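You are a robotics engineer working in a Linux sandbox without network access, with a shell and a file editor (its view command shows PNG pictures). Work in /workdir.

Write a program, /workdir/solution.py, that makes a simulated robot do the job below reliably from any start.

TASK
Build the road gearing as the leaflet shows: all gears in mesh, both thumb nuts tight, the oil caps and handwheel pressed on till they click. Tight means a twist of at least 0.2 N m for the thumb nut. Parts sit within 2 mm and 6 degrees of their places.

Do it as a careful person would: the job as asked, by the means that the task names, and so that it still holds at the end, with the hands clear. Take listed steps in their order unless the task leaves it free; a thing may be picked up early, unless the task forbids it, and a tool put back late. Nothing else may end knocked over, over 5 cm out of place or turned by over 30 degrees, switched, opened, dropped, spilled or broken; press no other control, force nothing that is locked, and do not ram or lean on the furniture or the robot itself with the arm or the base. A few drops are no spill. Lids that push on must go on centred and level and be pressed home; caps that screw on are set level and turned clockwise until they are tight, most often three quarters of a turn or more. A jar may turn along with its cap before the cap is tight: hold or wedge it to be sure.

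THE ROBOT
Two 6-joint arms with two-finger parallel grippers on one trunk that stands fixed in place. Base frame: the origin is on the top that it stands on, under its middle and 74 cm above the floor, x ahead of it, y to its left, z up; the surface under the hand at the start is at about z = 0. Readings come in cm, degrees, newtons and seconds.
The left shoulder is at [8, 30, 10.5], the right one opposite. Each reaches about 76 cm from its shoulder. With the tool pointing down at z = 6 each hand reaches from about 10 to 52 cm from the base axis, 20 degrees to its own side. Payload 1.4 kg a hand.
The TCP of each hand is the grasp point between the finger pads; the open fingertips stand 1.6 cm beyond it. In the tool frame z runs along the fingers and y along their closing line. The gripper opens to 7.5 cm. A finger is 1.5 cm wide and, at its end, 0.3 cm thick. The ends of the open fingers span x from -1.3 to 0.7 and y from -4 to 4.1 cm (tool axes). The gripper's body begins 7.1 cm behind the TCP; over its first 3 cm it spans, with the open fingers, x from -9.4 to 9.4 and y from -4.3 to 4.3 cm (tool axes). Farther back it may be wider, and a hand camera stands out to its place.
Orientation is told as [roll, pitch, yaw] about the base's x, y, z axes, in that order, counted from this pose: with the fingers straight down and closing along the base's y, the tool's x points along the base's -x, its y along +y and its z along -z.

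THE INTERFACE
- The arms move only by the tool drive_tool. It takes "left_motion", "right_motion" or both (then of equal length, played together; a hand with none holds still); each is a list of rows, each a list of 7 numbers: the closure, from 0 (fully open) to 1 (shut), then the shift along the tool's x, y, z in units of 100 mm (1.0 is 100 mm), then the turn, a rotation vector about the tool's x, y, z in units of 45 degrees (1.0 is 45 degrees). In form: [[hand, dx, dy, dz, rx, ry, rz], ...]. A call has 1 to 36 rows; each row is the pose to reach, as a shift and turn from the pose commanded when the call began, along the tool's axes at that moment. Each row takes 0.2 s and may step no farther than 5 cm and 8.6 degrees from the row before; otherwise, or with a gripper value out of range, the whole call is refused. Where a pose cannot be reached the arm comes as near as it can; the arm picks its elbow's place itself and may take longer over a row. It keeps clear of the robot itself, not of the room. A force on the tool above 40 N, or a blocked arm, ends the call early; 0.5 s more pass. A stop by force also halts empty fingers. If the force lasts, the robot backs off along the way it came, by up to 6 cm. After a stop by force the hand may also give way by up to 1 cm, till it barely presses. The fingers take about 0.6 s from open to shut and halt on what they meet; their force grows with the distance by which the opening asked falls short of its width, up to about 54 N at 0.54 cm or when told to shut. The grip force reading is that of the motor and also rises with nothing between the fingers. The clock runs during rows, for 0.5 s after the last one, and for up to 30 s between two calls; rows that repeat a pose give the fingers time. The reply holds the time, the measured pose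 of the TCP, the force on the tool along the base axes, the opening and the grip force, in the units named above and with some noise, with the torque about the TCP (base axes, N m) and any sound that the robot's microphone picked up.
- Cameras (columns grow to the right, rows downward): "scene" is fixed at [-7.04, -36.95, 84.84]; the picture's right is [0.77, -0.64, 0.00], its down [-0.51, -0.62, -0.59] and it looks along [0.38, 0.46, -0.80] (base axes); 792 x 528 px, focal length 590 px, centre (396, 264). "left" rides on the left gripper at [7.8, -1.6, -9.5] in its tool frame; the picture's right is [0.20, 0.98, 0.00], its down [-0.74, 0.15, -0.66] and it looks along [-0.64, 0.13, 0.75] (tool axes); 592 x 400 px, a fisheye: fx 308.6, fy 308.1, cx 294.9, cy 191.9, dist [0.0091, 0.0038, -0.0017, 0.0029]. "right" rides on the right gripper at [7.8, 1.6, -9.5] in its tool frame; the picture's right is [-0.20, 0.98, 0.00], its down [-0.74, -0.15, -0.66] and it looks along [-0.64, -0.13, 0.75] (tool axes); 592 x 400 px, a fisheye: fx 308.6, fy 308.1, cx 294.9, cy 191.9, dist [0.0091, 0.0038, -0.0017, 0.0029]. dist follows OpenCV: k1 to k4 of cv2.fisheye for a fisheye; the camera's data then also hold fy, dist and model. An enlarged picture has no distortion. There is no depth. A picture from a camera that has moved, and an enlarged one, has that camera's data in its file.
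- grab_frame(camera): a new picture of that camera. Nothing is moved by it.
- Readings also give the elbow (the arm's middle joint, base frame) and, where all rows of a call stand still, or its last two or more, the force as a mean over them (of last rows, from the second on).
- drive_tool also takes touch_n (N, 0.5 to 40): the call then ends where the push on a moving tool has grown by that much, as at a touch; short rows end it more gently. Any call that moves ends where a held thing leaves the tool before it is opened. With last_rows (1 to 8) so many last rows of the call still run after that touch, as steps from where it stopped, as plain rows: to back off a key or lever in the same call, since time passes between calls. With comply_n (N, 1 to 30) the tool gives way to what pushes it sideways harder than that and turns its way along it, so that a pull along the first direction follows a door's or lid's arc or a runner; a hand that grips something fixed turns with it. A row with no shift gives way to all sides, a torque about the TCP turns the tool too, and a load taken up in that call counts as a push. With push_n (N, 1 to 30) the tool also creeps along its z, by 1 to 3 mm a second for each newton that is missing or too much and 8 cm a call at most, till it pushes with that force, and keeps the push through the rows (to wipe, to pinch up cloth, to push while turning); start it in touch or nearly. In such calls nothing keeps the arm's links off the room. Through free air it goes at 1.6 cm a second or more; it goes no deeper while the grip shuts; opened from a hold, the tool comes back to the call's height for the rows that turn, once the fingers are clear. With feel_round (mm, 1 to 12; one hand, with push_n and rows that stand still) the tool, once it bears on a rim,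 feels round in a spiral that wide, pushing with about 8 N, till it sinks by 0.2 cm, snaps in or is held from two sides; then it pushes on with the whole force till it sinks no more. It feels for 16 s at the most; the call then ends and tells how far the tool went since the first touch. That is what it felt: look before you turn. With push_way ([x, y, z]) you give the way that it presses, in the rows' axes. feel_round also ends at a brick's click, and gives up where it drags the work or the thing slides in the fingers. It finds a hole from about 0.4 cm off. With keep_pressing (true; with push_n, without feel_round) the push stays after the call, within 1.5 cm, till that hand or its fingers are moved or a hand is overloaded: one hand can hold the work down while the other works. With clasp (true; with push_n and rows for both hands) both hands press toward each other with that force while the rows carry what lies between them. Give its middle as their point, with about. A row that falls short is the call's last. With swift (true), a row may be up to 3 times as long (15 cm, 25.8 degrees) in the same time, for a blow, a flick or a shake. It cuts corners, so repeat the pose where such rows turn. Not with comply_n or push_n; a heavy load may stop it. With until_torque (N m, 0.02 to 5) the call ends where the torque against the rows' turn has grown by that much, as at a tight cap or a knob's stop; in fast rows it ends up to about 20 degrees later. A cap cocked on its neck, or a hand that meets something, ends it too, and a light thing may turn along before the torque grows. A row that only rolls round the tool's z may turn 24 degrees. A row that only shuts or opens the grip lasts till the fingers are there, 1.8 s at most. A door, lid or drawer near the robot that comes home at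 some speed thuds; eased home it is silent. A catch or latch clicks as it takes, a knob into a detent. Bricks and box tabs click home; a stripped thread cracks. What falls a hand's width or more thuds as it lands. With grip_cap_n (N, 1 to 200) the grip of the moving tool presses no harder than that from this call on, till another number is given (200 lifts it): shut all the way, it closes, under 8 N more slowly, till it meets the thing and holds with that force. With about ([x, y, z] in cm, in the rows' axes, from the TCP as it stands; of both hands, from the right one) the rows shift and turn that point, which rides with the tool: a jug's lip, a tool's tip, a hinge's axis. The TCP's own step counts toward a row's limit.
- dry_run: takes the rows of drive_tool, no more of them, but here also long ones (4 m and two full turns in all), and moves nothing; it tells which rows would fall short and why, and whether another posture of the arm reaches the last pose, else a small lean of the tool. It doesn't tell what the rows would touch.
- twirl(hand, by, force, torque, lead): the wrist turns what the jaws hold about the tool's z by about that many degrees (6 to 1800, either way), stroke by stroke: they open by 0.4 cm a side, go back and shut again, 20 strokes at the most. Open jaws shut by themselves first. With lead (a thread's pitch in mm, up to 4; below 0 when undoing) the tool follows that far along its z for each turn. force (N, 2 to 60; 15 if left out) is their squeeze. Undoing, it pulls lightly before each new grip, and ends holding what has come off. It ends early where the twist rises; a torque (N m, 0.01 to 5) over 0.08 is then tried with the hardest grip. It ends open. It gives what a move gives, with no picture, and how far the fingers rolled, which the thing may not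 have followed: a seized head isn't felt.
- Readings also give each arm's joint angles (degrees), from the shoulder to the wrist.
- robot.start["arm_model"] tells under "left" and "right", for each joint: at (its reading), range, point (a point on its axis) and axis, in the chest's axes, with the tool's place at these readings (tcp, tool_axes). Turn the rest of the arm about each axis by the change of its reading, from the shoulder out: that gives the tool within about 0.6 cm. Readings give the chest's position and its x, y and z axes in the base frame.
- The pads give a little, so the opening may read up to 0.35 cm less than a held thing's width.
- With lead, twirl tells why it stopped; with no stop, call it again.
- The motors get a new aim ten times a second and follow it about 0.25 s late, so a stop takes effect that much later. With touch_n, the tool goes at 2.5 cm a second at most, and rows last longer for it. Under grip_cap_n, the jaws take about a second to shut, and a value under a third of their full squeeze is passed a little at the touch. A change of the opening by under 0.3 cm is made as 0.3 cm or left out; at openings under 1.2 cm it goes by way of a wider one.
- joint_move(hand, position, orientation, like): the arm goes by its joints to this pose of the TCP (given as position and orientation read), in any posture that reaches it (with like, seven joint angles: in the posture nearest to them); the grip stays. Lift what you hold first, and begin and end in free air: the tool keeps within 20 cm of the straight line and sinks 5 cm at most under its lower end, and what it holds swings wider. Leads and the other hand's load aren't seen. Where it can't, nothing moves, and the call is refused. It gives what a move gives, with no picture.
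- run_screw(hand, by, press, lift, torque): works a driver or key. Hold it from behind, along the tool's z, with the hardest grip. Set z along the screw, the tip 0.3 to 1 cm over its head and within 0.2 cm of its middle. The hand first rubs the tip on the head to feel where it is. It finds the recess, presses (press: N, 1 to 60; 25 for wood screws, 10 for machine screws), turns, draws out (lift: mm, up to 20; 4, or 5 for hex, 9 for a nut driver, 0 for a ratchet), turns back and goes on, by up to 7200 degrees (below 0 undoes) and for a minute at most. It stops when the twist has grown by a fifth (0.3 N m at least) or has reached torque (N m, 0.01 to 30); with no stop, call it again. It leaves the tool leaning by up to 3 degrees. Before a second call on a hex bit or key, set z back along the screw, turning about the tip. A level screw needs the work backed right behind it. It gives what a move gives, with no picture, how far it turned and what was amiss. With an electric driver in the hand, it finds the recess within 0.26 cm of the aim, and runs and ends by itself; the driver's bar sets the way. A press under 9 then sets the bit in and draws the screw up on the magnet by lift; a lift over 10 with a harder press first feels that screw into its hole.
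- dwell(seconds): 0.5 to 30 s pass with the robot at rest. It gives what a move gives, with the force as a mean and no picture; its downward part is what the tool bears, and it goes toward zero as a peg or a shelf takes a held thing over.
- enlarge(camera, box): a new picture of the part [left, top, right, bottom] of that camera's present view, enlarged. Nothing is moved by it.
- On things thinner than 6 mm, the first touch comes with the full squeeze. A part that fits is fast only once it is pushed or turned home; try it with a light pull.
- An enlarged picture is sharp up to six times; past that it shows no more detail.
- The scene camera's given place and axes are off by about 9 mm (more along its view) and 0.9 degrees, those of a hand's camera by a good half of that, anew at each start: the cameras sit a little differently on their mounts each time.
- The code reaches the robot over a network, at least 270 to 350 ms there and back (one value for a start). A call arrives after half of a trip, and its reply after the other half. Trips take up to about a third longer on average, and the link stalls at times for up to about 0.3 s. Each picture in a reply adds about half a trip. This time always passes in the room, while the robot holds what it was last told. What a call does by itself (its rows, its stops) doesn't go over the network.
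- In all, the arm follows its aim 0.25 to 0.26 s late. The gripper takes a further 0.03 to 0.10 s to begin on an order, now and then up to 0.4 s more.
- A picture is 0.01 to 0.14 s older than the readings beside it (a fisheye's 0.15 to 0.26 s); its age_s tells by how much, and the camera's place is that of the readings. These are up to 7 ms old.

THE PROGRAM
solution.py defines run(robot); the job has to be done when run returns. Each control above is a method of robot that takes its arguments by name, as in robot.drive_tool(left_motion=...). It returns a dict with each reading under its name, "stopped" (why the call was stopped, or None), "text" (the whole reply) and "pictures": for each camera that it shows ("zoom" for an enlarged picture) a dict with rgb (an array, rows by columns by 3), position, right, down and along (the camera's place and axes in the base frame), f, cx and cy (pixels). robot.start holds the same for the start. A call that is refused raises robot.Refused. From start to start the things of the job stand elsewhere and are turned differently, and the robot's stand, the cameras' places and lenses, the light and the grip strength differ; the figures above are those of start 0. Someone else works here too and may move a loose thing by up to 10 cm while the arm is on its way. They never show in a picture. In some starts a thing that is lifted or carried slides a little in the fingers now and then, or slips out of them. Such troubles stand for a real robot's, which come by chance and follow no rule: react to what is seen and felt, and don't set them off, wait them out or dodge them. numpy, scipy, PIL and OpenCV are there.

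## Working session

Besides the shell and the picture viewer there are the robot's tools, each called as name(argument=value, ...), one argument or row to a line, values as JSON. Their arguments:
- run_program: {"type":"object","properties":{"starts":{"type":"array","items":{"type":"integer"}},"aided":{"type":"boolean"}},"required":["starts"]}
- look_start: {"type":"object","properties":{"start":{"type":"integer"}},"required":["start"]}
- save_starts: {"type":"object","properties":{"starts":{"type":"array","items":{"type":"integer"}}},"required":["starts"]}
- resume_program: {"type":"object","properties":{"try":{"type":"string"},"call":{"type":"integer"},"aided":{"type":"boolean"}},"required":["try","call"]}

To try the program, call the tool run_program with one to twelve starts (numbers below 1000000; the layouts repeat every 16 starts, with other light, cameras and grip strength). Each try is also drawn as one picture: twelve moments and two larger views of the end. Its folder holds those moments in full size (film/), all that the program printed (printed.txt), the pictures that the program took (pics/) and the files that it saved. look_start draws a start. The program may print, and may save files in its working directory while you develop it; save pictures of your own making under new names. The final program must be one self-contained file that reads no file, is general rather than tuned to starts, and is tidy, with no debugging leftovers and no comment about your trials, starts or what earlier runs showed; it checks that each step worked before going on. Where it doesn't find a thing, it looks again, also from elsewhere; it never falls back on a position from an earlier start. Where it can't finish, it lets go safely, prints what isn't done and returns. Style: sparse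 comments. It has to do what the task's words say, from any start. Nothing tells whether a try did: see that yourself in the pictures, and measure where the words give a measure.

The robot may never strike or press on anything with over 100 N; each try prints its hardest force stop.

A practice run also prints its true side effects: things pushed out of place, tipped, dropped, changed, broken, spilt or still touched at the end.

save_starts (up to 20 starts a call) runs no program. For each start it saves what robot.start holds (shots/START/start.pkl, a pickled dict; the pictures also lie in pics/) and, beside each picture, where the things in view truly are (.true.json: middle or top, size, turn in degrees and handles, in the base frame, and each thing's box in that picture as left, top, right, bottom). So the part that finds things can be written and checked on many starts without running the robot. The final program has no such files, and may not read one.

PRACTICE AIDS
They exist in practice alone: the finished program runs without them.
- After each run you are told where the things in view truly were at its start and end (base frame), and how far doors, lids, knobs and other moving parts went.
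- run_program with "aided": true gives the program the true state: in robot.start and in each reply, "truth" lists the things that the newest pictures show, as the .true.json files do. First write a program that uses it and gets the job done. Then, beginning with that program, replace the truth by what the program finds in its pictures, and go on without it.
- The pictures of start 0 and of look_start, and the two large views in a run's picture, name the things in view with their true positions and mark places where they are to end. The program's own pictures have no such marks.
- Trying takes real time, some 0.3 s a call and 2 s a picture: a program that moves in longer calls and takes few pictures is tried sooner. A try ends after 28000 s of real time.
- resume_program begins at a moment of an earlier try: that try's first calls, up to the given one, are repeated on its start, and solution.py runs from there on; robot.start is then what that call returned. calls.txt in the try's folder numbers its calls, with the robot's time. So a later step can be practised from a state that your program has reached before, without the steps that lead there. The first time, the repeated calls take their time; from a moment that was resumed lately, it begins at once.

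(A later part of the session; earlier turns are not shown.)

```bash
cd /workdir && cat src/70_job.py && cat exp/devlib.py && cat exp/full.py && cat mk show py
```

```text
# ---------------------------------------------------------------- the job

THREAD_START, THREAD_LEAD, TIGHT = 9.3, 0.125, 0.3
FINGERTIP = np.array([0.03, 0.0, TIP])


def leaflet_seats():
    """The seats in the leaflet's order."""
    return ([Seat(PINION, BUSH_Y[0], 2.06, 3.6)] + [Seat(AXLE, y, 2.0, 3.6) for y in BUSH_Y[1:]]
            + [Seat(SHORT, BUSH_Y[2], 3.6, 8.5), Seat(TALL, BUSH_Y[3], 3.6, 8.5)]
            + [Seat(kind, y, z, 8.5) for kind, y, z in zip((DOUBLE, DOUBLE, FINAL), BUSH_Y[1:], (3.6, 4.6, 5.6))]
            + [Seat(PILLAR, y, 2.6, STUD_TOP) for y in STUD_Y] + [Seat(BRIDGE, 0.0, 7.8, 10.15)]
            + [Seat(NUT, y, THREAD_START, STUD_TOP) for y in STUD_Y]
            + [Seat(WHEEL, BUSH_Y[0], 9.3, 10.2)] + [Seat(CAP, y, 8.73, 9.28) for y in BUSH_Y[1:]])


def about_seat(seat, G, turn, z):
    """Tool poses for the grasp G on a seat's part, turned and at the height z."""
    return pose(spin(EZ, turn), np.multiply.outer(z, EZ) + seat.y * EY) @ G


class Job(Hands):
    """Builds the gearing seat by seat."""

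    def __init__(self, robot):
        super().__init__(robot)
        self.seats, self.tooth = leaflet_seats(), 0.0

    def loose(self, kind):
        return [p for p in self.parts if p.kind is kind and not p.seat]

    def complete(self, seat):
        troubles = 0
        for _ in range(30):
            try:
                if seat.part is None:
                    self.advance(seat)
                elif seat.kind is NUT:
                    self.screw(seat)
                elif seat.kind in (WHEEL, CAP):
                    self.press(seat)
                else:
                    seat.done = True
            except (Trouble, ValueError, self.robot.Refused) as why:
                log('TROUBLE', why, '' if isinstance(why, Trouble) else traceback.format_exc())
                troubles += 1
                self.recover(seat)
                if troubles == 8:
                    raise Trouble(str(why)) from why
            if seat.done:
                for arm in self.arms:
                    arm.shunned.clear()
                return
        raise Trouble(f'the {seat.kind.name} could not be brought to its place')

    def advance(self, seat):
        """Makes one move toward filling a seat."""
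        kind, parts = seat.kind, self.loose(seat.kind)
        unsure = [p for p in parts if lies(kind, p.T) and not p.sure]
        if not parts and kind not in self.missing():
            for double in self.loose(RIVAL[kind]):
                if not self.loose(kind):
                    double.sure = False
                    self.inspect(double)
        elif not parts:
            self.search(kind, self.last_seen.get(kind))
            if kind in self.missing():
                raise Trouble(f'the {kind.name} is not to be found')
        elif unsure:
            self.inspect(unsure[0])
        else:
            plan = self.plan(parts, seat)
            if plan is None:
                self.forget(parts[0])
                raise Trouble(f'there is no way to take the {kind.name}')
            log('MOUNT' if plan.seat else 'RELAY', plan.part.kind.name, seat.y, plan.arm.name, 'cost', plan.cost, 'from', plan.part.centre, 'to', plan.goal[:3, 3], 'slant', np.arccos(-np.array([plan.pick[2, 2], plan.place[2, 2]]).clip(-1, 1)) / DEG, 't', self.robot.t)
            if not self.fetch(plan):
                return
            if plan.seat:
                self.insert(plan)
            else:
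                self.set_down(plan.arm, plan.goal, plan.place)

    def insert(self, plan):
        """Puts the load into its seat."""
        arm, part, seat, like = plan.arm, plan.part, plan.seat, plan.place
        kind, up = seat.kind, seat.entry - seat.z
        points = [[0, y, 0] for y in STUD_Y] if kind is BRIDGE else [[0, 0, 0]]
        mate = (12 * (-np.pi / 2 - self.tooth) - np.pi) / 28 + np.pi / 2 if kind in (DOUBLE, FINAL) else None
        if kind is NUT:
            G = inv(seat.T) @ like
            start, end = self.stroke(arm, seat, G, (0.0, up + 1.5))
            like = about_seat(seat, G, start, seat.z)
        self.go(arm, arm.inverse(shifted(like, (up + 1.5) * EZ)))
        arm.clicked = False
        for attempt in range(4):
            self.sight(arm)
            self.study_hold(arm)
            T = self.aimed(arm, seat.T, like, mate)
            if not room(arm, arm.inverse(T)[None], self.solid(), arm.gap)[0] > -0.35:
                raise Trouble(f'the {kind.name} has shifted too far in the fingers')
            if kind is BRIDGE or attempt:
                arm.settle(shifted(T, (up + 0.7) * EZ), apply(arm.hold, points), 0.1, 2)
                self.sight(arm)
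            arm.settle(shifted(T, (up + 0.45) * EZ), apply(arm.hold, points))
            log('  at', apply(arm.T @ arm.hold, points) - apply(seat.T, points))
            if self.start_thread(arm, seat, T, start - end, attempt) if kind is NUT else self.engage(arm, T, up, attempt):
                break
            arm.move(shifted(T, (up + 1.0) * EZ), pace=1.0, free=False)
        else:
            raise Trouble(f'the {kind.name} does not go on')
        self.let_go(arm, seat.T @ pose(spin(EZ, heading((arm.T @ arm.hold)[:3, 0]))), up + 1.5)
        self.confirm(arm, seat, part)
        seat.done = arm.clicked and kind in (WHEEL, CAP)

    def engage(self, arm, T, up, attempt):
        """Lowers the load into its seat, wiggling it where it catches. True if it got there."""
        within = min(0.55 * up, 0.42)
        left = self.lower(arm, T, within)
        for radius in (0.25 + 0.05 * attempt, 0.35 + 0.05 * attempt):
            if left > within:
                self.wiggle(arm, shifted(T, (left - 0.35) * EZ), radius)
                left = self.lower(arm, T, within)
        return left <= within

    def confirm(self, arm, seat, part):
        """Looks whether a part sits in its seat. One that doesn't counts as loose again."""
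        kind, seat.part, part.seat = seat.kind, None, None
        for again in (False, True):
            if again:
                arm = self.stand_over(part.centre, 24 if kind is BRIDGE else 16, shun=(arm.T @ arm.mount())[:3, 3])
            self.open_wide(arm)
            self.sight(arm)
            view = self.close_view(arm, kind, part.T, 1.5)
            blocked = self.blocker(view, part)
            fit = locate(view, kind, part.T, [0.2, 0.2, 1.0 if again else 0.6, 0, 0, 0], [0.08, 0.08, 0.5, 0.04, 0.04, 0.003], blocked)
            off, tilt = fit.T[:3, 3] - seat.T[:3, 3], angle_between(fit.T[:3, 2], EZ)
            note('placed', view, kind, fit)
            log('  placed', off, 'tilt', tilt / DEG, fit.score)
            if fit.score > 0.3 and norm(off[:2]) < 0.35 and (-0.9 if kind is NUT else -0.4) < off[2] < 0.35 and tilt * max(kind.extent, 4) < 0.45:
                break
        else:
            part.T, part.sure = fit.T, False
            if fit.score <= 0.3:
                self.forget(part)
            raise Trouble(f'the {kind.name} is not in its place')
        seat.part, part.seat = part, seat
        part.T = seat.T if kind is BRIDGE else seat.T @ pose(spin(EZ, heading(fit.T[:3, 0])), (kind is NUT) * off[2] * EZ)
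        if kind in (PINION, DOUBLE):
            self.tooth = heading(fit.T[:3, 0]) + (tooth_phase(view, fit.T, kind, kind.wheels[1], blocked)[0] if kind is DOUBLE else 0)
        return arm, fit.T

    def stroke(self, arm, seat, G, lifts):
        """The turns between which an arm can go farthest round a nut with the grasp G, clockwise."""
        turns = around(72)
        poses = about_seat(seat, G, turns, np.full(72, seat.z - 0.7 * (seat.part is not None)))
        free = reach_costs(arm, poses, self.solid(seat.part), np.full(72, 3.7), lifts) < np.inf
        steady = np.abs(np.diff(arm.inverse(poses), axis=0, append=arm.inverse(poses[:1]))).max(1) < 20 * DEG
        runs = [np.cumprod(np.roll(free & np.roll(free, -1) & steady, -k)).sum() for k in range(72)]
        if not max(runs):
            raise Trouble(f'the {arm.name} hand cannot turn the {seat.kind.name}')
        return turns[np.argmax(runs)] + min(max(runs), 48) * turns[1], turns[np.argmax(runs)]

    def start_thread(self, arm, seat, T, by, attempt):
        """Sets the nut on its stud and turns it. True if the thread then holds against a light pull."""
        G = inv(seat.T) @ T
        self.lower(arm, T, 0.0, (5,))
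        if attempt:
            self.wiggle(arm, shifted(arm.T, -0.3 * EZ), 0.15 + 0.05 * attempt)
        z = (arm.T @ arm.hold)[2, 3]
        arm.trace(about_seat(seat, G, np.linspace(0, -by, 100), np.full(100, min(z, seat.z + 0.1) - 0.3)), pace=2, free=False, rest=2)
        before = arm.T
        arm.move(shifted(before, 0.8 * EZ), pace=0.4, free=False, rest=2)
        risen = (arm.T - before)[2, 3]
        log('  thread', z, (before @ arm.hold)[:3, 3] - seat.T[:3, 3], 'risen', risen, arm.get('contact_force'))
        if risen < 0.3:
            arm.move(before, pace=0.4, free=False)
        else:
            arm.trace(about_seat(seat, G, np.linspace(-by, 0, 100), np.full(100, seat.entry + 0.8)), pace=2)
        return risen < 0.3

    def screw(self, seat):
        """Runs a nut down its stud stroke by stroke, and tightens it."""
        part, grasps, options = seat.part, grasps_of(NUT), []
        for arm, k in itertools.product(self.arms, np.flatnonzero((np.abs(grasps.pitch) <= 24) & (grasps.cost == 0))):
            with contextlib.suppress(Trouble):
                start, end = self.stroke(arm, seat, grasps.G[k], (0.0, 0.7, 3.5))
                options.append((start - end - abs(grasps.pitch[k]) * 2 * DEG, arm, grasps.G[k], start, end))
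        if not options:
            raise Trouble('no hand can turn the thumb nut')
        _, arm, G, start, end = max(options, key=lambda o: o[0])
        log('SCREW', arm.name, (start - end) / DEG, 'slant', np.arccos(min(-G[2, 2], 1)) / DEG, 't', self.robot.t)
        arm.opening = 3.7
        self.go(arm, arm.inverse(about_seat(seat, G, (start + end) / 2, part.T[2, 3] + 2.8)))
        self.sight(arm)

        def swing(a, b, z, pace=2, **options):
            stopped = arm.trace(about_seat(seat, G, np.linspace(a, b, 100), np.full(100, z)), pace, **options)
            return stopped, b + wrap(heading((arm.T @ inv(G))[:3, 0]) - b + 2.5) - 2.5 + 0 * a
        z, turn = part.T[2, 3], (start + end) / 2
        arm.move(about_seat(seat, G, turn, z), pace=1.0, touch_n=8)
        for _ in range(int(12 * 2 * np.pi / (start - end))):
            swing(turn, start, z)
            arm.grip(0, 30)
            if abs(arm.gap - NUT.width(1)) > 0.4:
                break
            stopped = arm.trace(about_seat(seat, G, np.linspace(start, end, 100), np.full(100, z - 0.15)), 2, free=False, until_torque=0.15, rest=2)
            turn = (start + end) / 2 + wrap(heading((arm.T @ inv(G))[:3, 0]) - (start + end) / 2)
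            z = max(z - THREAD_LEAD * (start - turn) / (2 * np.pi), 8.6)
            log('  stroke', (start - turn) / DEG, z, (arm.T @ inv(G))[:3, 3] - [0, seat.y, 0], 'F', arm.get('contact_force'), 'M', arm.get('moment'))
            arm.grip(3.7)
            if stopped and self.tighten(arm, seat, G, turn, (start + end) / 2 + 15 * DEG, z):
                seat.done = True
                break
            turn = (start + end) / 2 + wrap(heading((arm.T @ inv(G))[:3, 0]) - (start + end) / 2)
        arm.grip(3.7)
        arm.move(shifted(arm.T, 3 * EZ), pace=1.0, free=False)
        part.T, tight, seat.done = pose(p=[0, seat.y, z]), seat.done, False
        self.confirm(arm, seat, part)
        seat.done = tight and part.T[2, 3] < 8.85

    def tighten(self, arm, seat, G, turn, start, z):
        """Twists a nut with the hardest grip. True if it takes the torque of a tight one."""
        def swing(a, b, pace, **options):
            arm.trace(about_seat(seat, G, np.linspace(a, b, 60), np.full(60, z)), pace, **options)
        swing(turn, start, 2)
        arm.grip(0, 200)
        peak = 0.0
        for turn in start - 4 * DEG * np.arange(1, 9):
            swing(turn + 4 * DEG, turn, 0.3, free=False, rest=3)
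            peak = max(peak, arm.get('moment')[2])
            log('  tighten', arm.get('moment'), arm.get('finger_force'))
            if peak > TIGHT + 0.07:
                break
        swing(turn, turn + 2 * DEG, 0.3, free=False)
        arm.grip(3.7)
        return peak > TIGHT

    def press(self, seat):
        """Pushes a part home with the fingertips, harder and harder till it clicks."""
        part, options = seat.part, []
        A = grid(around(24), np.arange(-12, 13, 6) * DEG, np.array([-8, 0, 8]) * DEG)
        R = spin(EZ, A[:, 0]) @ spin(EY, A[:, 1]) @ spin(EX, A[:, 2]) @ DOWN
        poses = pose(R, apply(seat.T, seat.kind.height * EZ) - R @ FINGERTIP)
        for arm in self.arms:
            cost = reach_costs(arm, poses, self.solid(part), np.full(len(R), 0.5), (0.0, 2.5))
            for k in np.flatnonzero(cost < np.inf):
                q = arm.inverse(poses[k])
                strain = arm.strain(q, FINGERTIP, -30 * EZ)
                if arm.slack(q + strain) > 3 * DEG:
                    options.append((cost[k] + (norm(strain) + norm(A[k, 1:]) ** 2 / (8 * DEG)) / (8 * DEG), arm, poses[k]))
        if not options:
            raise Trouble(f'no hand can press on the {seat.kind.name}')
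        cost, arm, T = min(options, key=lambda o: o[0])
        log('PRESS', seat.kind.name, arm.name, cost, 't', self.robot.t)
        arm.opening = 3.0
        self.go(arm, arm.inverse(shifted(T, 2.5 * EZ)))
        self.sight(arm)
        arm.grip(0.5, 60)
        arm.settle(shifted(T, 0.5 * EZ), FINGERTIP)
        arm.move(shifted(T, -0.2 * EZ), pace=0.3, free=False, rest=2)
        q, arm.clicked = arm.read_joints(arm.command), False
        for force in range(4, 37, 4):
            stopped = arm.lean(q, FINGERTIP, [force - 3, force - 2, force - 1, force, force, force])
            off = apply(arm.T, FINGERTIP) - apply(T, FINGERTIP)
            log('  lean', force, off, arm.get('contact_force'), arm.clicked)
            if stopped or arm.clicked or norm(off[:2]) > 0.5:
                break
        if not stopped:
            arm.lean(q, FINGERTIP, np.linspace(force, 0, 8))
        arm.move(shifted(T, 2.5 * EZ), free=False)
        seat.presses += force == 36
        self.confirm(arm, seat, part)
        seat.done = arm.clicked or seat.presses == 2

    def recover(self, seat):
        """Gets the hands free and clear after a step that went wrong."""
        for arm in self.arms:
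            with contextlib.suppress(Trouble, ValueError, self.robot.Refused):
                part, arm.load = arm.load, None
                if part:
                    arm.grip(0)
                    part.T = arm.T @ arm.hold
                if part and arm.gap > arm.held_gap - 0.5:
                    arm.load = part
                elif arm.opening == 0:
                    arm.grip(arm.gap + 1.2)
                self.rise(arm)
                if arm.load:
                    self.put_away(arm)
                elif part and part.kind is seat.kind and norm(part.T[:2, 3] - seat.T[:2, 3]) < 1:
                    part.T = seat.T
                    self.confirm(arm, seat, part)
                elif part:
                    self.forget(part)

    def build(self):
        try:
            if self.cells is None:
                self.survey()
            for seat in self.seats:
                if not seat.done:
                    self.complete(seat)
        except (Trouble, ValueError, self.robot.Refused) as why:
            log('FAILED', traceback.format_exc())
            print(f'Stopped, as {why}. Not done:', ', '.join(seat.kind.name for seat in self.seats if not seat.done))
        for arm in self.arms:
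            with contextlib.suppress(Trouble, ValueError, self.robot.Refused):
                self.park(arm)


def run(robot):
    Job(robot).build()
import pickle, time, os, traceback, signal, threading
BORN, LAST, LIMIT = time.time(), [time.time()], [4500]
class Overdue(BaseException): pass
def watchdog(*a):
    if time.time() - LAST[0] > 400 or time.time() - BORN > LIMIT[0]:
        log('WATCHDOG', ''.join(traceback.format_stack(a[1])[-8:])); save(); os._exit(3)
def guard():
    try: signal.signal(signal.SIGALRM, watchdog); signal.setitimer(signal.ITIMER_REAL, 10, 10)
    except ValueError:
        import sys; me = threading.get_ident()
        def loop():
            while True: time.sleep(10); watchdog(0, sys._current_frames()[me])
        threading.Thread(target=loop, daemon=True).start()
LOG, JOB = [], [None]
def log(*a):
    if a[0] == 'TROUBLE': a = (*a, [f'{f.name}:{f.lineno}' for f in traceback.extract_tb(a[1].__traceback__)][1:])
    with open('log.txt', 'a') as f: print(*[(np.round(np.asarray(x, float), 2) + 0).tolist() if isinstance(x, (np.ndarray, float, np.floating)) or isinstance(x, list) and x and isinstance(x[0], float) else x for x in a], file=f)
def note(tag, v, kind=None, fit=None):
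    if tag in ('identify',): return
    job = JOB[0]; arm = v.arm; d = dict(tag=tag, f=v.f, c=v.c, k=v.k, T=v.T, read=v.read, q=getattr(v, 'q', None), kind=kind and kind.name, fit=fit and fit.T, score=fit and fit.score, call=job and job.robot.n)
    same = next((e for e in LOG[-8:] if e.get('id') == id(v) and e['sum'] == float(v.img[::9, ::9].sum())), None)
    d.update(id=id(v), sum=float(v.img[::9, ::9].sum()), rgb=same['rgb'] if same else cv2.imencode('.jpg', v.img.astype(np.uint8), [1, 95, cv2.IMWRITE_JPEG_SAMPLING_FACTOR, cv2.IMWRITE_JPEG_SAMPLING_FACTOR_444])[1])
    if arm: d.update(h=arm.name, gap=arm.gap, tool=arm.T, mount=arm.mount(), lens=arm.lens, hold=arm.hold, load=arm.load and arm.load.kind.name)
    if job: d.update(parts=[(p.kind.name, p.T, bool(p.seat)) for p in job.parts])
    LOG.append(d)
    if tag != 'guess': log('   #%d' % (len(LOG) - 1), tag)
def save():
    pickle.dump(LOG, open('log.pkl', 'wb'))
class Counted:
    def __init__(self, robot, n=0): guard(); self.r, self.n, self.start, self.Refused, self.t, self.last = robot, n, robot.start, robot.Refused, 0, None
    def __getattr__(self, name):
        f = getattr(self.r, name)
        def call(**k):
            self.n += 1; LAST[0] = time.time(); out = f(**k); LAST[0] = time.time(); self.t = out.get('t', self.t); self.last = out
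            if out.get('heard'): log('   HEARD', out['heard'], 'call', self.n)
            return out
        return call
KINDS_BY_NAME = {k.name: k for k in KIT}
class Pk(pickle.Pickler):
    def persistent_id(self, o):
        if isinstance(o, Counted): return 'robot'
        if isinstance(o, (Turned, Bridge)): return 'kind:' + o.name
        if isinstance(o, type) and globals().get(o.__name__) is o: return 'cls:' + o.__name__
        if isinstance(o, np.ndarray) and o.ndim == 3 and o.size > 500000: return 'cells' if o.dtype == float else 'img:%d:%d' % o.shape[:2]
def checkpoint(job, name):
    for a in job.arms: a.reply = {k: v for k, v in a.reply.items() if k != 'pictures'}
    job.calls = job.robot.n
    Pk(open(f'state_{name}.pkl', 'wb')).dump(job); log('CHECKPOINT', name, 'call', job.robot.n, 't', job.robot.t, 'real', round(time.time() - BORN))
def restore(robot, path):
    class Up(pickle.Unpickler):
        def persistent_load(self, p):
            if p == 'cells': m = np.arange(-256, 257) * .25; return np.stack([*np.meshgrid(m, m), np.zeros((513, 513))], -1)
            if p[:4] == 'img:': return np.zeros((*map(int, p.split(':')[1:]), 3), np.float32)
            return robot if p == 'robot' else KINDS_BY_NAME[p[5:]] if p[:5] == 'kind:' else globals()[p[4:]]
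    return Up(open(path, 'rb')).load()
def inventory(job): log('PARTS', [(p.kind.name, p.centre.round(1).tolist(), 'lies' if lies(p.kind, p.T) else '') for p in job.parts if not p.seat], 'missing', [k.name for k in job.missing()])
_complete = Job.complete
def complete(self, seat):
    k = self.seats.index(seat); checkpoint(self, k)
    if k == 0: inventory(self)
    _complete(self, seat)
Job.complete = complete
def run(robot):
    robot = Counted(robot)
    try:
        if robot.start.get('t', 0) > 5:
            job = restore(robot, open('/workdir/resume.txt').read().strip()); robot.n = job.calls
            robot.start = dict(pickle.load(open(os.path.dirname(open('/workdir/resume.txt').read().strip()) + '/start.pkl', 'rb')))
            pickle.dump(robot.start, open('start.pkl', 'wb'))
        else:
            job = Job(robot); pickle.dump({k: v for k, v in robot.start.items()}, open('start.pkl', 'wb'))
        JOB[0] = job
        job.build(); checkpoint(job, 'end')
        log('END', 'ALL DONE' if all(s.done for s in job.seats) else 'NOT DONE', 't', robot.t, 'calls', robot.n)
    except Exception: log(traceback.format_exc())
    save()
#!/bin/bash
cd /workdir; cat src/[0-9]*.py exp/devlib.py "$@" > solution.py; python3 -m py_compile solution.py
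#!/bin/bash
# ./show RUNDIR "1 2 3" [cols] [size]
cd /workdir; ./py -c "
from dev import *
show('/workdir/runs/$1',[int(x) for x in '$2'.split()],'a',${3:-4},${4:-440})"
#!/bin/bash
cd /workdir; PYTHONPATH=$PYTHONPATH:/workdir:/workdir/exp OMP_NUM_THREADS=1 OPENBLAS_NUM_THREADS=1 python3 "$@"
```

```bash
cd /workdir && cat src/10_math.py src/20_kin.py src/25_solid.py src/50_arm.py
```

```text
"""Builds the road gearing of the leaflet with two arms and their hand cameras.

Lengths are in cm. The world frame lies on the table under the middle of the bed plate,
with y along the row of bushes toward the pinion end.
"""
import contextlib
import copy
import functools
import itertools
from dataclasses import dataclass

import cv2
import numpy as np
from scipy.ndimage import gaussian_filter1d
from scipy.sparse.csgraph import dijkstra
from scipy.spatial.transform import Rotation

cv2.setNumThreads(1)
EX, EY, EZ = np.eye(3)
DOWN = np.diag([-1.0, 1.0, -1.0])
DEG = np.pi / 180


class Trouble(Exception):
    """A step did not work."""


# ---------------------------------------------------------------- geometry

def norm(v):
    return np.linalg.norm(v, axis=-1)


def unit(v):
    v = np.asarray(v, float)
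    return v / np.maximum(norm(v), 1e-12)[..., None]


def rot(v):
    v = np.asarray(v, float)
    if v.ndim == 1:
        return cv2.Rodrigues(v)[0]
    return Rotation.from_rotvec(v.reshape(-1, 3)).as_matrix().reshape(v.shape + (3,))


def spin(axis, angle):
    return rot(np.multiply.outer(angle, axis))


def rotvec(R):
    return Rotation.from_matrix(R).as_rotvec()


def pose(R=np.eye(3), p=(0, 0, 0)):
    R, p = np.asarray(R, float), np.asarray(p, float)
    T = np.zeros(np.broadcast_shapes(R.shape[:-2], p.shape[:-1]) + (4, 4))
    T[..., :3, :3], T[..., :3, 3], T[..., 3, 3] = R, p, 1
    return T


def inv(T):
    R = np.swapaxes(T[..., :3, :3], -1, -2)
    return pose(R, -(R @ T[..., :3, 3:])[..., 0])


def apply(T, X):
    X = np.asarray(X, float)
    if X.ndim == 1:
        return T[..., :3, :3] @ X + T[..., :3, 3]
    return X @ np.swapaxes(T[..., :3, :3], -1, -2) + T[..., None, :3, 3]


def twist(d):
    d = np.asarray(d, float)
    return pose(rot(d[..., 3:]), d[..., :3])


def untwist(T):
    return np.concatenate([T[..., :3, 3], rotvec(T[..., :3, :3])], -1)


def shifted(T, v):
    return pose(p=v) @ T


def turned(T, about, axis, angle):
    return pose(p=about) @ pose(spin(axis, angle)) @ pose(p=-np.asarray(about, float)) @ T


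def aligning(a, b):
    c = np.cross(a, b)
    s = norm(c)
    if s < 1e-9:
        return np.eye(3) if np.dot(a, b) > 0 else spin(unit(np.cross(a, [0.6, 0.8, 0.0])), np.pi)
    return rot(c / s * np.arctan2(s, np.dot(a, b)))


def angle_between(a, b):
    return np.arccos(np.clip(np.dot(unit(a), unit(b)), -1, 1))


def wrap(a, period=2 * np.pi):
    return (a + period / 2) % period - period / 2


def heading(v):
    return np.arctan2(v[..., 1], v[..., 0])


def ring(a):
    return np.stack([np.cos(a), np.sin(a), np.zeros_like(a)], -1)


def around(n):
    return np.arange(n) * (2 * np.pi / n)


def grid(*axes):
    return np.stack(np.meshgrid(*axes, indexing='ij'), -1).reshape(-1, len(axes))


def tool_pose(p, yaw, pitch=0.0):
    """Fingers down, then pitched about their closing line (below 0: the camera goes lower)."""
    return pose(spin(EZ, yaw) @ spin(EY, pitch) @ DOWN, p)


# ---------------------------------------------------------------- kinematics

UPPER, FORE, BEND, WRIST, SHOULDER = 26.4, 25.224, 13.76 * DEG, 7.4, 2.0
TCP = np.array([4.4, 0.0, 16.63])


def joints_to_pose(q):
    """Tool pose in the frame of the arm's first joint."""
    q0, q1, q2, q3, q4, q5 = np.moveaxis(np.asarray(q, float), -1, 0)
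    a, b = q1 + q2 - BEND, q1 + q2 + q3
    r = SHOULDER + UPPER * np.sin(q1) + FORE * np.sin(a) + WRIST * np.sin(b)
    z = UPPER * np.cos(q1) + FORE * np.cos(a) + WRIST * np.cos(b)
    R = spin(EZ, q0) @ spin(EY, b - np.pi) @ spin(EX, q4) @ spin(EZ, q5) @ DOWN
    return pose(R, np.stack([r * np.cos(q0), r * np.sin(q0), z], -1) + R @ TCP)


def pose_to_joints(T):
    W = T[..., :3, 3] - T[..., :3, :3] @ TCP
    q0 = heading(W)
    R = spin(EZ, -q0) @ T[..., :3, :3] @ DOWN
    b = np.arctan2(R[..., 0, 2], R[..., 2, 2])
    q4 = -np.arcsin(np.clip(R[..., 1, 2], -1, 1))
    q5 = np.arctan2(R[..., 1, 0], R[..., 1, 1])
    r, z = norm(W[..., :2]) - SHOULDER + WRIST * np.sin(b), W[..., 2] + WRIST * np.cos(b)
    c = (r * r + z * z - UPPER ** 2 - FORE ** 2) / (2 * UPPER * FORE)
    e = np.arccos(np.where(np.abs(c) < 1, c, np.nan))
    q1 = np.arctan2(r, z) - np.arctan2(FORE * np.sin(e), UPPER + FORE * np.cos(e))
    return np.stack([q0, q1, e + BEND, b + np.pi - q1 - e - BEND, q4, q5], -1)


def limb_points(q):
    """Points along the upper arm, the forearm and the wrist."""
    q0, q1, q2, q3 = np.moveaxis(np.asarray(q, float), -1, 0)[:4]
    out, points = ring(q0), []
    p = SHOULDER * out
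    for angle, length, marks in ((q1, UPPER, (0.6, 0.8, 1)), (q1 + q2 - BEND, FORE, (0.2, 0.4, 0.6, 0.8, 1)),
                                 (q1 + q2 + q3, WRIST, (0.5, 1))):
        link = length * (np.sin(angle)[..., None] * out + np.cos(angle)[..., None] * EZ)
        points += [p + m * link for m in marks]
        p = p + link
    return np.stack(points, -2)


# ---------------------------------------------------------------- solids

def slab(middle, half, corner=0.0):
    """An upright box with rounded corners, as a row of a Solid."""
    return pose(p=middle), np.array([*half, corner], float)


def drum(radius, low, high, x=0.0, y=0.0):
    return slab([x, y, (low + high) / 2], [radius, radius, (high - low) / 2], radius)


class Solid:
    """A union of slabs."""

    def __init__(self, slabs):
        self.slabs = list(slabs)
        self.T = np.array([s[0] for s in self.slabs]).reshape(-1, 4, 4)
        self.size = np.array([s[1] for s in self.slabs]).reshape(-1, 4)

    def __add__(self, other):
        return Solid(self.slabs + other.slabs)

    def at(self, T):
        return Solid(zip(T @ self.T, self.size))

    def widened(self, by):
        return Solid(zip(self.T, np.maximum(self.size + by * np.array([1, 1, 0, 1]), 0)))

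    def corners(self):
        for T, (x, y, z, r) in zip(self.T, self.size):
            n = ring(around(12) + 0.26)
            rim = np.sign(n) * [x - r, y - r, 0] + 1.03 * r * n
            yield apply(T, np.concatenate([rim - z * EZ, rim + z * EZ]))

    def distance(self, X, far=6.0):
        """Signed distance of the points X, up to far."""
        P = np.asarray(X, np.float32).reshape(-1, 3).T.copy()
        out = np.full(P.shape[1], far, np.float32)
        reach = (np.abs(self.T[:, :3, :3]) @ self.size[:, :3, None])[..., 0] + far
        low, high = self.T[:, :3, 3] - reach, self.T[:, :3, 3] + reach
        for k in np.flatnonzero((low < P.max(1)).all(1) & (high > P.min(1)).all(1)):
            near = np.flatnonzero((P[2] < high[k, 2]) & (P[1] > low[k, 1]) & (P[1] < high[k, 1])
                                  & (P[0] > low[k, 0]) & (P[0] < high[k, 0]))
            T, (x, y, z, r) = self.T[k].astype(np.float32), self.size[k].astype(np.float32)
            a, b, c = np.abs(T[:3, :3].T @ (P[:, near] - T[:3, 3:]))
            out[near] = np.minimum(out[near], corner_distance(corner_distance(a - x + r, b - y + r) - r, c - z))
        return out.reshape(np.shape(X)[:-1])


def corner_distance(a, b):
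    return np.sqrt(np.maximum(a, 0) ** 2 + np.maximum(b, 0) ** 2) + np.minimum(np.maximum(a, b), 0)


# ---------------------------------------------------------------- the hand, in the tool frame

FULL_GAP, TIP, FRONT = 7.5, 1.6, 0.63


def finger_back(z):
    return np.interp(z, [-5.4, -4.8, -3.7, -2, 0, TIP], [-9.6, -7.5, -5.6, -3.7, -1.9, -0.55])


def finger_thickness(z):
    return np.interp(z, [-4.8, -3.5, -1.18, 1.5], [2.25, 1.75, 0.772, 0.29])


def in_fingers(X, gap, margin):
    x, y, z = X[..., 0], np.abs(X[..., 1]) - gap / 2, X[..., 2]
    return ((z < TIP + margin) & (x < FRONT + margin) & (x > finger_back(z) - margin)
            & ((y > -margin) | (z < -6.3)) & (y < finger_thickness(z) + margin))


def hand_hulls(gap):
    """Convex pieces that cover what the hand's camera sees of the hand."""
    for side in (-1, 1):
        for levels in ((TIP, -1.2), (-1.2, -3.7), (-3.7, -5.4, -6.6)):
            yield np.array([[x, side * (gap / 2 + t), z] for z in levels
                            for x in (FRONT, finger_back(z)) for t in (0, finger_thickness(z))])
    yield grid([-9.6, 1.0], np.linspace(-6.5, 6.5, 5), [-6.3, -9.0])


def hand_balls(gap):
    """Rows of x, y, z and radius that fill the fingers, the gripper's body and the camera."""
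    balls = []
    for z in (1.45, 1.0, 0.5, 0.0, -0.6, -1.3, -2.1, -3.0, -4.0, -5.0, -6.0):
        r = finger_thickness(z) / 2
        a, b = finger_back(z + 0.7 * r) + r, FRONT - r
        xs = np.linspace(a, b, int((b - a) / max(0.45, 1.4 * r)) + 2)
        balls.append(grid(xs, [-gap / 2 - r, gap / 2 + r], [z], [r]))
    balls.append(grid(np.linspace(-8.4, -0.6, 5), np.linspace(-3.2, 3.2, 4), [-7.9], [1.4]))
    balls.append(grid([-4.4], [0], [-11.5, -14, -17], [3.6]))
    balls.append(grid([1, 3, 5], [0], [-11.5], [1.6]))
    balls.append(grid([8.3], [-1.3, 1.3], [-10.2], [2.0]))
    return np.concatenate(balls)


# ---------------------------------------------------------------- an arm

ERROR_SPREAD = np.array([0.02, 0.012, 0.025, 0.045, 0.045, 0.045] + [0.55] * 3 + [0.007] * 3 + [1.8, 1.8, 1.0])
MODEL_NOISE = np.diag([0.1] * 3 + [0.25 * DEG] * 3) ** 2
LAG = 0.2 * DEG
STIFFNESS = 100 * np.array([80, 80, 80, 10, 10, 10.0])


class Arm:
    """One arm. Its poses are true ones in the world; error holds the joints' offsets, the camera's and the stand's."""

    def __init__(self, robot, name):
        self.robot, self.name, self.reply = robot, name, robot.start
        model = robot.start['arm_model'][name]
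        self.root = pose(p=np.add([*model['point'][0][:2], model['point'][1][2]], [0, 0, robot.start['chest position'][2]]))
        span = np.array(model['range'], float)[[0, 1, 3, 4, 5, 6]] - np.array([0, 0, 0, 0, 90, 0])[:, None]
        span *= np.sign([model['axis'][0][2], 1, 1, 1, 1, 1])[:, None]
        self.low, self.high = span.min(1) * DEG, span.max(1) * DEG
        self.low[2] = max(self.low[2], BEND + 8 * DEG)
        self.first = View(robot.start['pictures'][name])
        self.lens = inv(self.reading()) @ self.first.read
        self.station = np.eye(4)
        self.error, self.spread = np.zeros(15), np.diag(ERROR_SPREAD ** 2)
        self.sightings, self.mount_seen = [], None
        self.fix = np.eye(4)
        self.command = self.reading()
        self.opening, self.squeeze = FULL_GAP, None
        self.load = self.hold = self.held_gap = None
        self.clicked, self.shunned, self.beside = False, [], Solid([])

    def get(self, key):
        return np.array(self.reply[f'{self.name}_{key}'], float)

    def reading(self):
        roll, pitch, yaw = self.get('orientation') * DEG
        return pose(spin(EZ, yaw) @ spin(EY, pitch) @ spin(EX, roll) @ DOWN, self.get('position'))

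    def read_joints(self, T):
        return pose_to_joints(inv(self.root) @ T)

    @property
    def q(self):
        return self.read_joints(self.reading())

    @property
    def gap(self):
        return float(self.get('finger_gap'))

    def base(self, error=None):
        return self.station @ self.root @ pose(p=(self.error if error is None else error)[12:])

    def mount(self, error=None):
        return twist((self.error if error is None else error)[6:12]) @ self.lens

    def forward(self, q, error=None):
        return self.base(error) @ joints_to_pose(q + (self.error if error is None else error)[:6])

    def inverse(self, T):
        return pose_to_joints(inv(self.base()) @ T) - self.error[:6]

    def slack(self, q):
        return np.nan_to_num(np.minimum(q - self.low, self.high - q).min(-1), nan=-1.0)

    @property
    def T(self):
        return self.forward(self.q) @ self.fix

    def strain(self, q, point, force):
        """How far beyond q the soft joints must aim for a point of the tool to push with that force."""
        here = apply(self.forward(q), point)
        return np.stack([(apply(self.forward(q + 1e-5 * d), point) - here) @ force for d in np.eye(6)], -1) / (1e-5 * STIFFNESS)

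    def camera_misfit(self, error, q, T):
        return untwist(inv(T) @ self.forward(q, error) @ self.mount(error))

    def calibrate(self):
        q, T, root = (np.array(a) for a in zip(*self.sightings))

        def residuals(e):
            r = (root @ self.camera_misfit(e, q, T)[..., None])[..., 0]
            r = r / np.maximum(1, norm(r) / 4)[:, None] ** 0.5
            seen = [] if self.mount_seen is None else self.mount_seen[1] @ (e[6:12] - self.mount_seen[0])
            return np.concatenate([r.ravel(), e / ERROR_SPREAD, seen])
        for _ in range(3):
            r = residuals(self.error)
            J = np.stack([(residuals(self.error + 1e-5 * d) - r) / 1e-5 for d in np.eye(15)], 1)
            self.spread = np.linalg.inv(J.T @ J)
            self.error = self.error - self.spread @ J.T @ r

    def sight_fingers(self, views):
        """Learns the camera's place from the open fingers, which stand still while the ground changes."""
        view = copy.copy(views[0])
        view.img, view.T = np.mean([v.img for v in views], 0), self.lens
        view.hidden, view.tensors = np.zeros_like(view.hidden), {}
        z = np.concatenate([np.linspace(1.35, -1.0, 16), np.linspace(-1.35, -3.5, 20)])
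        edge = [np.stack([0.6 + 0 * z, FULL_GAP / 2 + finger_thickness(z + dz), z + dz], 1) for dz in (0, 0.01)]
        X = np.concatenate([edge[0], grid([0.55], FULL_GAP / 2 + np.array([0.02, 0.08, 0.14]), [TIP])])
        D = np.concatenate([unit(edge[1] - edge[0]), np.tile(-EY, (3, 1))])
        c = Contour(np.concatenate([X, X * [1, -1, 1]]), np.concatenate([D, D * [-1, 1, -1]]))
        T = search(view, np.eye(4), np.eye(4), c, [1.6, 1.6, 1.6, 0, 0, 0], 4000)
        fit = refine(view, T, np.eye(4), np.diag(2 * ERROR_SPREAD[6:12]) ** 2, lambda _: c, [3, 2, 1.5], np.eye(4), 0.5)
        if fit.support > 0.7:
            self.mount_seen = untwist(inv(fit.T)), np.linalg.cholesky(np.linalg.inv(fit.cov)).T
        return fit

    def camera_doubt(self, q):
        T = self.forward(q) @ self.mount()
        J = np.stack([self.camera_misfit(self.error + 1e-5 * d, q, T) / 1e-5 for d in np.eye(15)], 1)
        return J @ self.spread @ J.T + MODEL_NOISE

    def picture(self, box=None):
        if box is None:
            view = View(self.robot.grab_frame(camera=self.name)['pictures'][self.name], self)
        else:
            view = View(self.robot.enlarge(camera=self.name, box=[int(round(b)) for b in box])['pictures']['zoom'], self)
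        view.q = self.read_joints(view.read @ inv(self.lens))
        view.T = self.forward(view.q) @ self.fix @ self.mount()
        return view

    def zoom(self, centre, radius):
        """An enlarged picture of a ball in the world, or None where it is out of view."""
        view = self.first
        view.T = self.T @ self.mount()
        size = np.array([view.w, view.h])
        uv, half = view.project(centre), np.clip(radius * view.scale(centre), 40, view.h / 2 - 1)
        if not view.inside(uv, 3):
            return None
        uv = np.clip(uv, half, size - half)
        return self.picture([*(uv - half), *(uv + half)])

    def shade(self, view):
        """Marks as hidden what the hand and its load cover in one of its own views."""
        tool = view.T @ inv(self.mount())
        for X in [*hand_hulls(self.gap), *(self.load.kind.solid.at(self.hold).corners() if self.load else ())]:
            view.paint(view.hidden, apply(tool, X), 0.012 * view.f[0])
        return view

    def localise(self, view):
        """Corrects the view and the arm's pose by the bed plate, if enough of it shows."""
        doubt = self.camera_doubt(view.q)
        vague = np.sqrt(np.trace(doubt[3:, 3:])) > 1.5 * DEG
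        believed, view.T = view.T, self.forward(view.q) @ self.mount()
        rough = find_bed(view, [0, 0], 22, yaws(3, 13, -12)) if vague else None
        fit = sight_bed(view, 2 * doubt, [40, 25, 14, 7, 4, 2.5, 2] if vague else [12, 6, 3.5, 2.5, 2], np.eye(4) if rough is None else rough)
        log('  bed', fit.count, fit.support)
        if fit.count < (200 if vague else 50) or fit.support < (0.7 if vague else 0.35):
            view.T = believed
            return False
        if fit.count > 140 and all(np.abs(view.q - s[0]).max() > 6 * DEG for s in self.sightings):
            self.sightings.append((view.q, fit.T, np.linalg.cholesky(np.linalg.inv(MODEL_NOISE + 4 * fit.cov)).T))
            self.calibrate()
        self.seen_at(view, fit.T)
        return True

    def seen_at(self, view, T):
        view.T, self.fix = T, inv(self.forward(view.q)) @ T @ inv(self.mount())

    def rows(self, poses):
        steps = untwist(inv(self.command) @ np.array(poses))
        wide = np.flatnonzero(norm(steps[:, 3:]) > 165 * DEG)
        return [[float(x) for x in (1 - self.opening / FULL_GAP, *(s[:3] / 10), *(s[3:] / (45 * DEG)))]
                for s in (steps[:wide[0]] if len(wide) else steps)]

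    def drive(self, poses, **options):
        """Plays poses (as the robot reads them), one a row. Returns why it stopped, or None."""
        poses = list(poses)
        if self.squeeze is not None:
            options['grip_cap_n'] = self.squeeze
        while poses:
            rows = self.rows(poses[:36])
            self.reply = self.robot.drive_tool(**{f'{self.name}_motion': rows}, **options)
            self.command, poses = poses[len(rows) - 1], poses[len(rows):]
            self.clicked |= any(sound in str(self.reply.get('heard')) for sound in ('snap', 'click'))
            stopped = self.reply['stopped'] or ('out of reach' if 'out of reach' in self.reply['text'] else None)
            if stopped:
                log('  stopped:', stopped[:150], self.get('contact_force'))
                self.command = self.reading()
            if self.load and self.gap < self.held_gap - 0.5:
                raise Trouble(f'the {self.load.kind.name} slipped out of the fingers')
            if stopped:
                return stopped
        return None

    def play(self, path, pace=3.5, rest=1, **options):
        """Follows a dense path of joint readings, easing in and out; pace is in cm a row."""
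        poses = self.root @ joints_to_pose(path)
        hops = untwist(inv(poses[:-1]) @ poses[1:])
        effort = np.maximum(norm(hops[:, :3]) / pace, norm(hops[:, 3:]) / min(7.5 * DEG, pace * 4 * DEG))
        length = np.concatenate([[0], np.cumsum(effort + 1e-9)])
        n = int(np.ceil(length[-1])) + (2 if length[-1] > 1.5 else 0)
        speed = np.minimum(np.minimum(np.arange(1, n + 1), np.arange(n, 0, -1)) / 2, 1)
        marks = np.cumsum(speed) / speed.sum() * length[-1]
        q = np.stack([np.interp(marks, length, path[:, j]) for j in range(6)], 1)
        poses = list(self.root @ joints_to_pose(q))
        return self.drive(poses + poses[-1:] * rest, **options)

    def follow(self, path, pace, free=True, **options):
        """Plays a path a little ahead of the joints' friction, and learns from where a free move comes to rest."""
        lead = LAG * np.clip(np.diff(path, axis=0) / np.abs(np.diff(path, axis=0)).max(1, initial=1e-9)[:, None] * 12, -1, 1)
        stopped = self.play(np.vstack([self.read_joints(self.command), path[1:] + lead]), pace, **options)
        if free and not stopped:
            felt = self.root @ joints_to_pose(self.q + lead[-1])
            self.command = self.command @ twist(0.45 * untwist(inv(self.command) @ felt))
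        return stopped

    def travel(self, stops, pace=3.5):
        """Goes by joints through the given joint readings."""
        self.fix = np.eye(4)
        stopped = self.follow(joint_path([self.q, *stops]), pace)
        if stopped:
            raise Trouble(f'the {self.name} arm was stopped: {stopped}')

    def trace(self, poses, pace=1.5, **options):
        """Goes through true poses that lie close together."""
        path = self.inverse(np.array(poses) @ inv(self.fix))
        if self.slack(path).min() < 0:
            raise Trouble(f'the {self.name} arm is at its limit')
        return self.follow(path, pace, **options)

    def move(self, *stops, pace=1.5, **options):
        """Goes in straight lines through true poses."""
        return self.trace(line([self.T, *stops]), pace, **options)

    def settle(self, T, points, within=0.05, tries=3):
        """Brings points of the tool frame to where they are with the tool at T."""
        for _ in range(tries):
            stopped = self.move(T)
            if stopped:
                raise Trouble(f'the {self.name} arm was stopped: {stopped}')
            if np.max(norm((apply(self.T, points) - apply(T, points)) * [1, 1, 0.4])) < within:
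                break

    def lean(self, q, point, forces):
        """Aims beyond the joint readings q, so that a point of the tool pushes down with these forces in turn."""
        return self.drive([self.root @ joints_to_pose(q + self.strain(q, point, -f * EZ)) for f in forces])

    def grip(self, opening, squeeze=None):
        self.opening, self.squeeze = float(np.clip(opening, 0, FULL_GAP)), squeeze or self.squeeze
        return self.drive([self.command] * 2)


def joint_path(stops, step=1.5 * DEG):
    path = [np.array(stops[:1])]
    for a, b in zip(stops, stops[1:]):
        path.append(np.linspace(a, b, int(np.abs(b - a).max() / step) + 2)[1:])
    return np.concatenate(path)


def line(stops, step=0.4):
    poses = [stops[0]]
    for a, b in zip(stops, stops[1:]):
        d = untwist(inv(a) @ b)
        poses += list(a @ twist(np.linspace(0, d, int(max(norm(d[:3]), 12 * norm(d[3:])) / step) + 2)[1:]))
    return np.array(poses)
```

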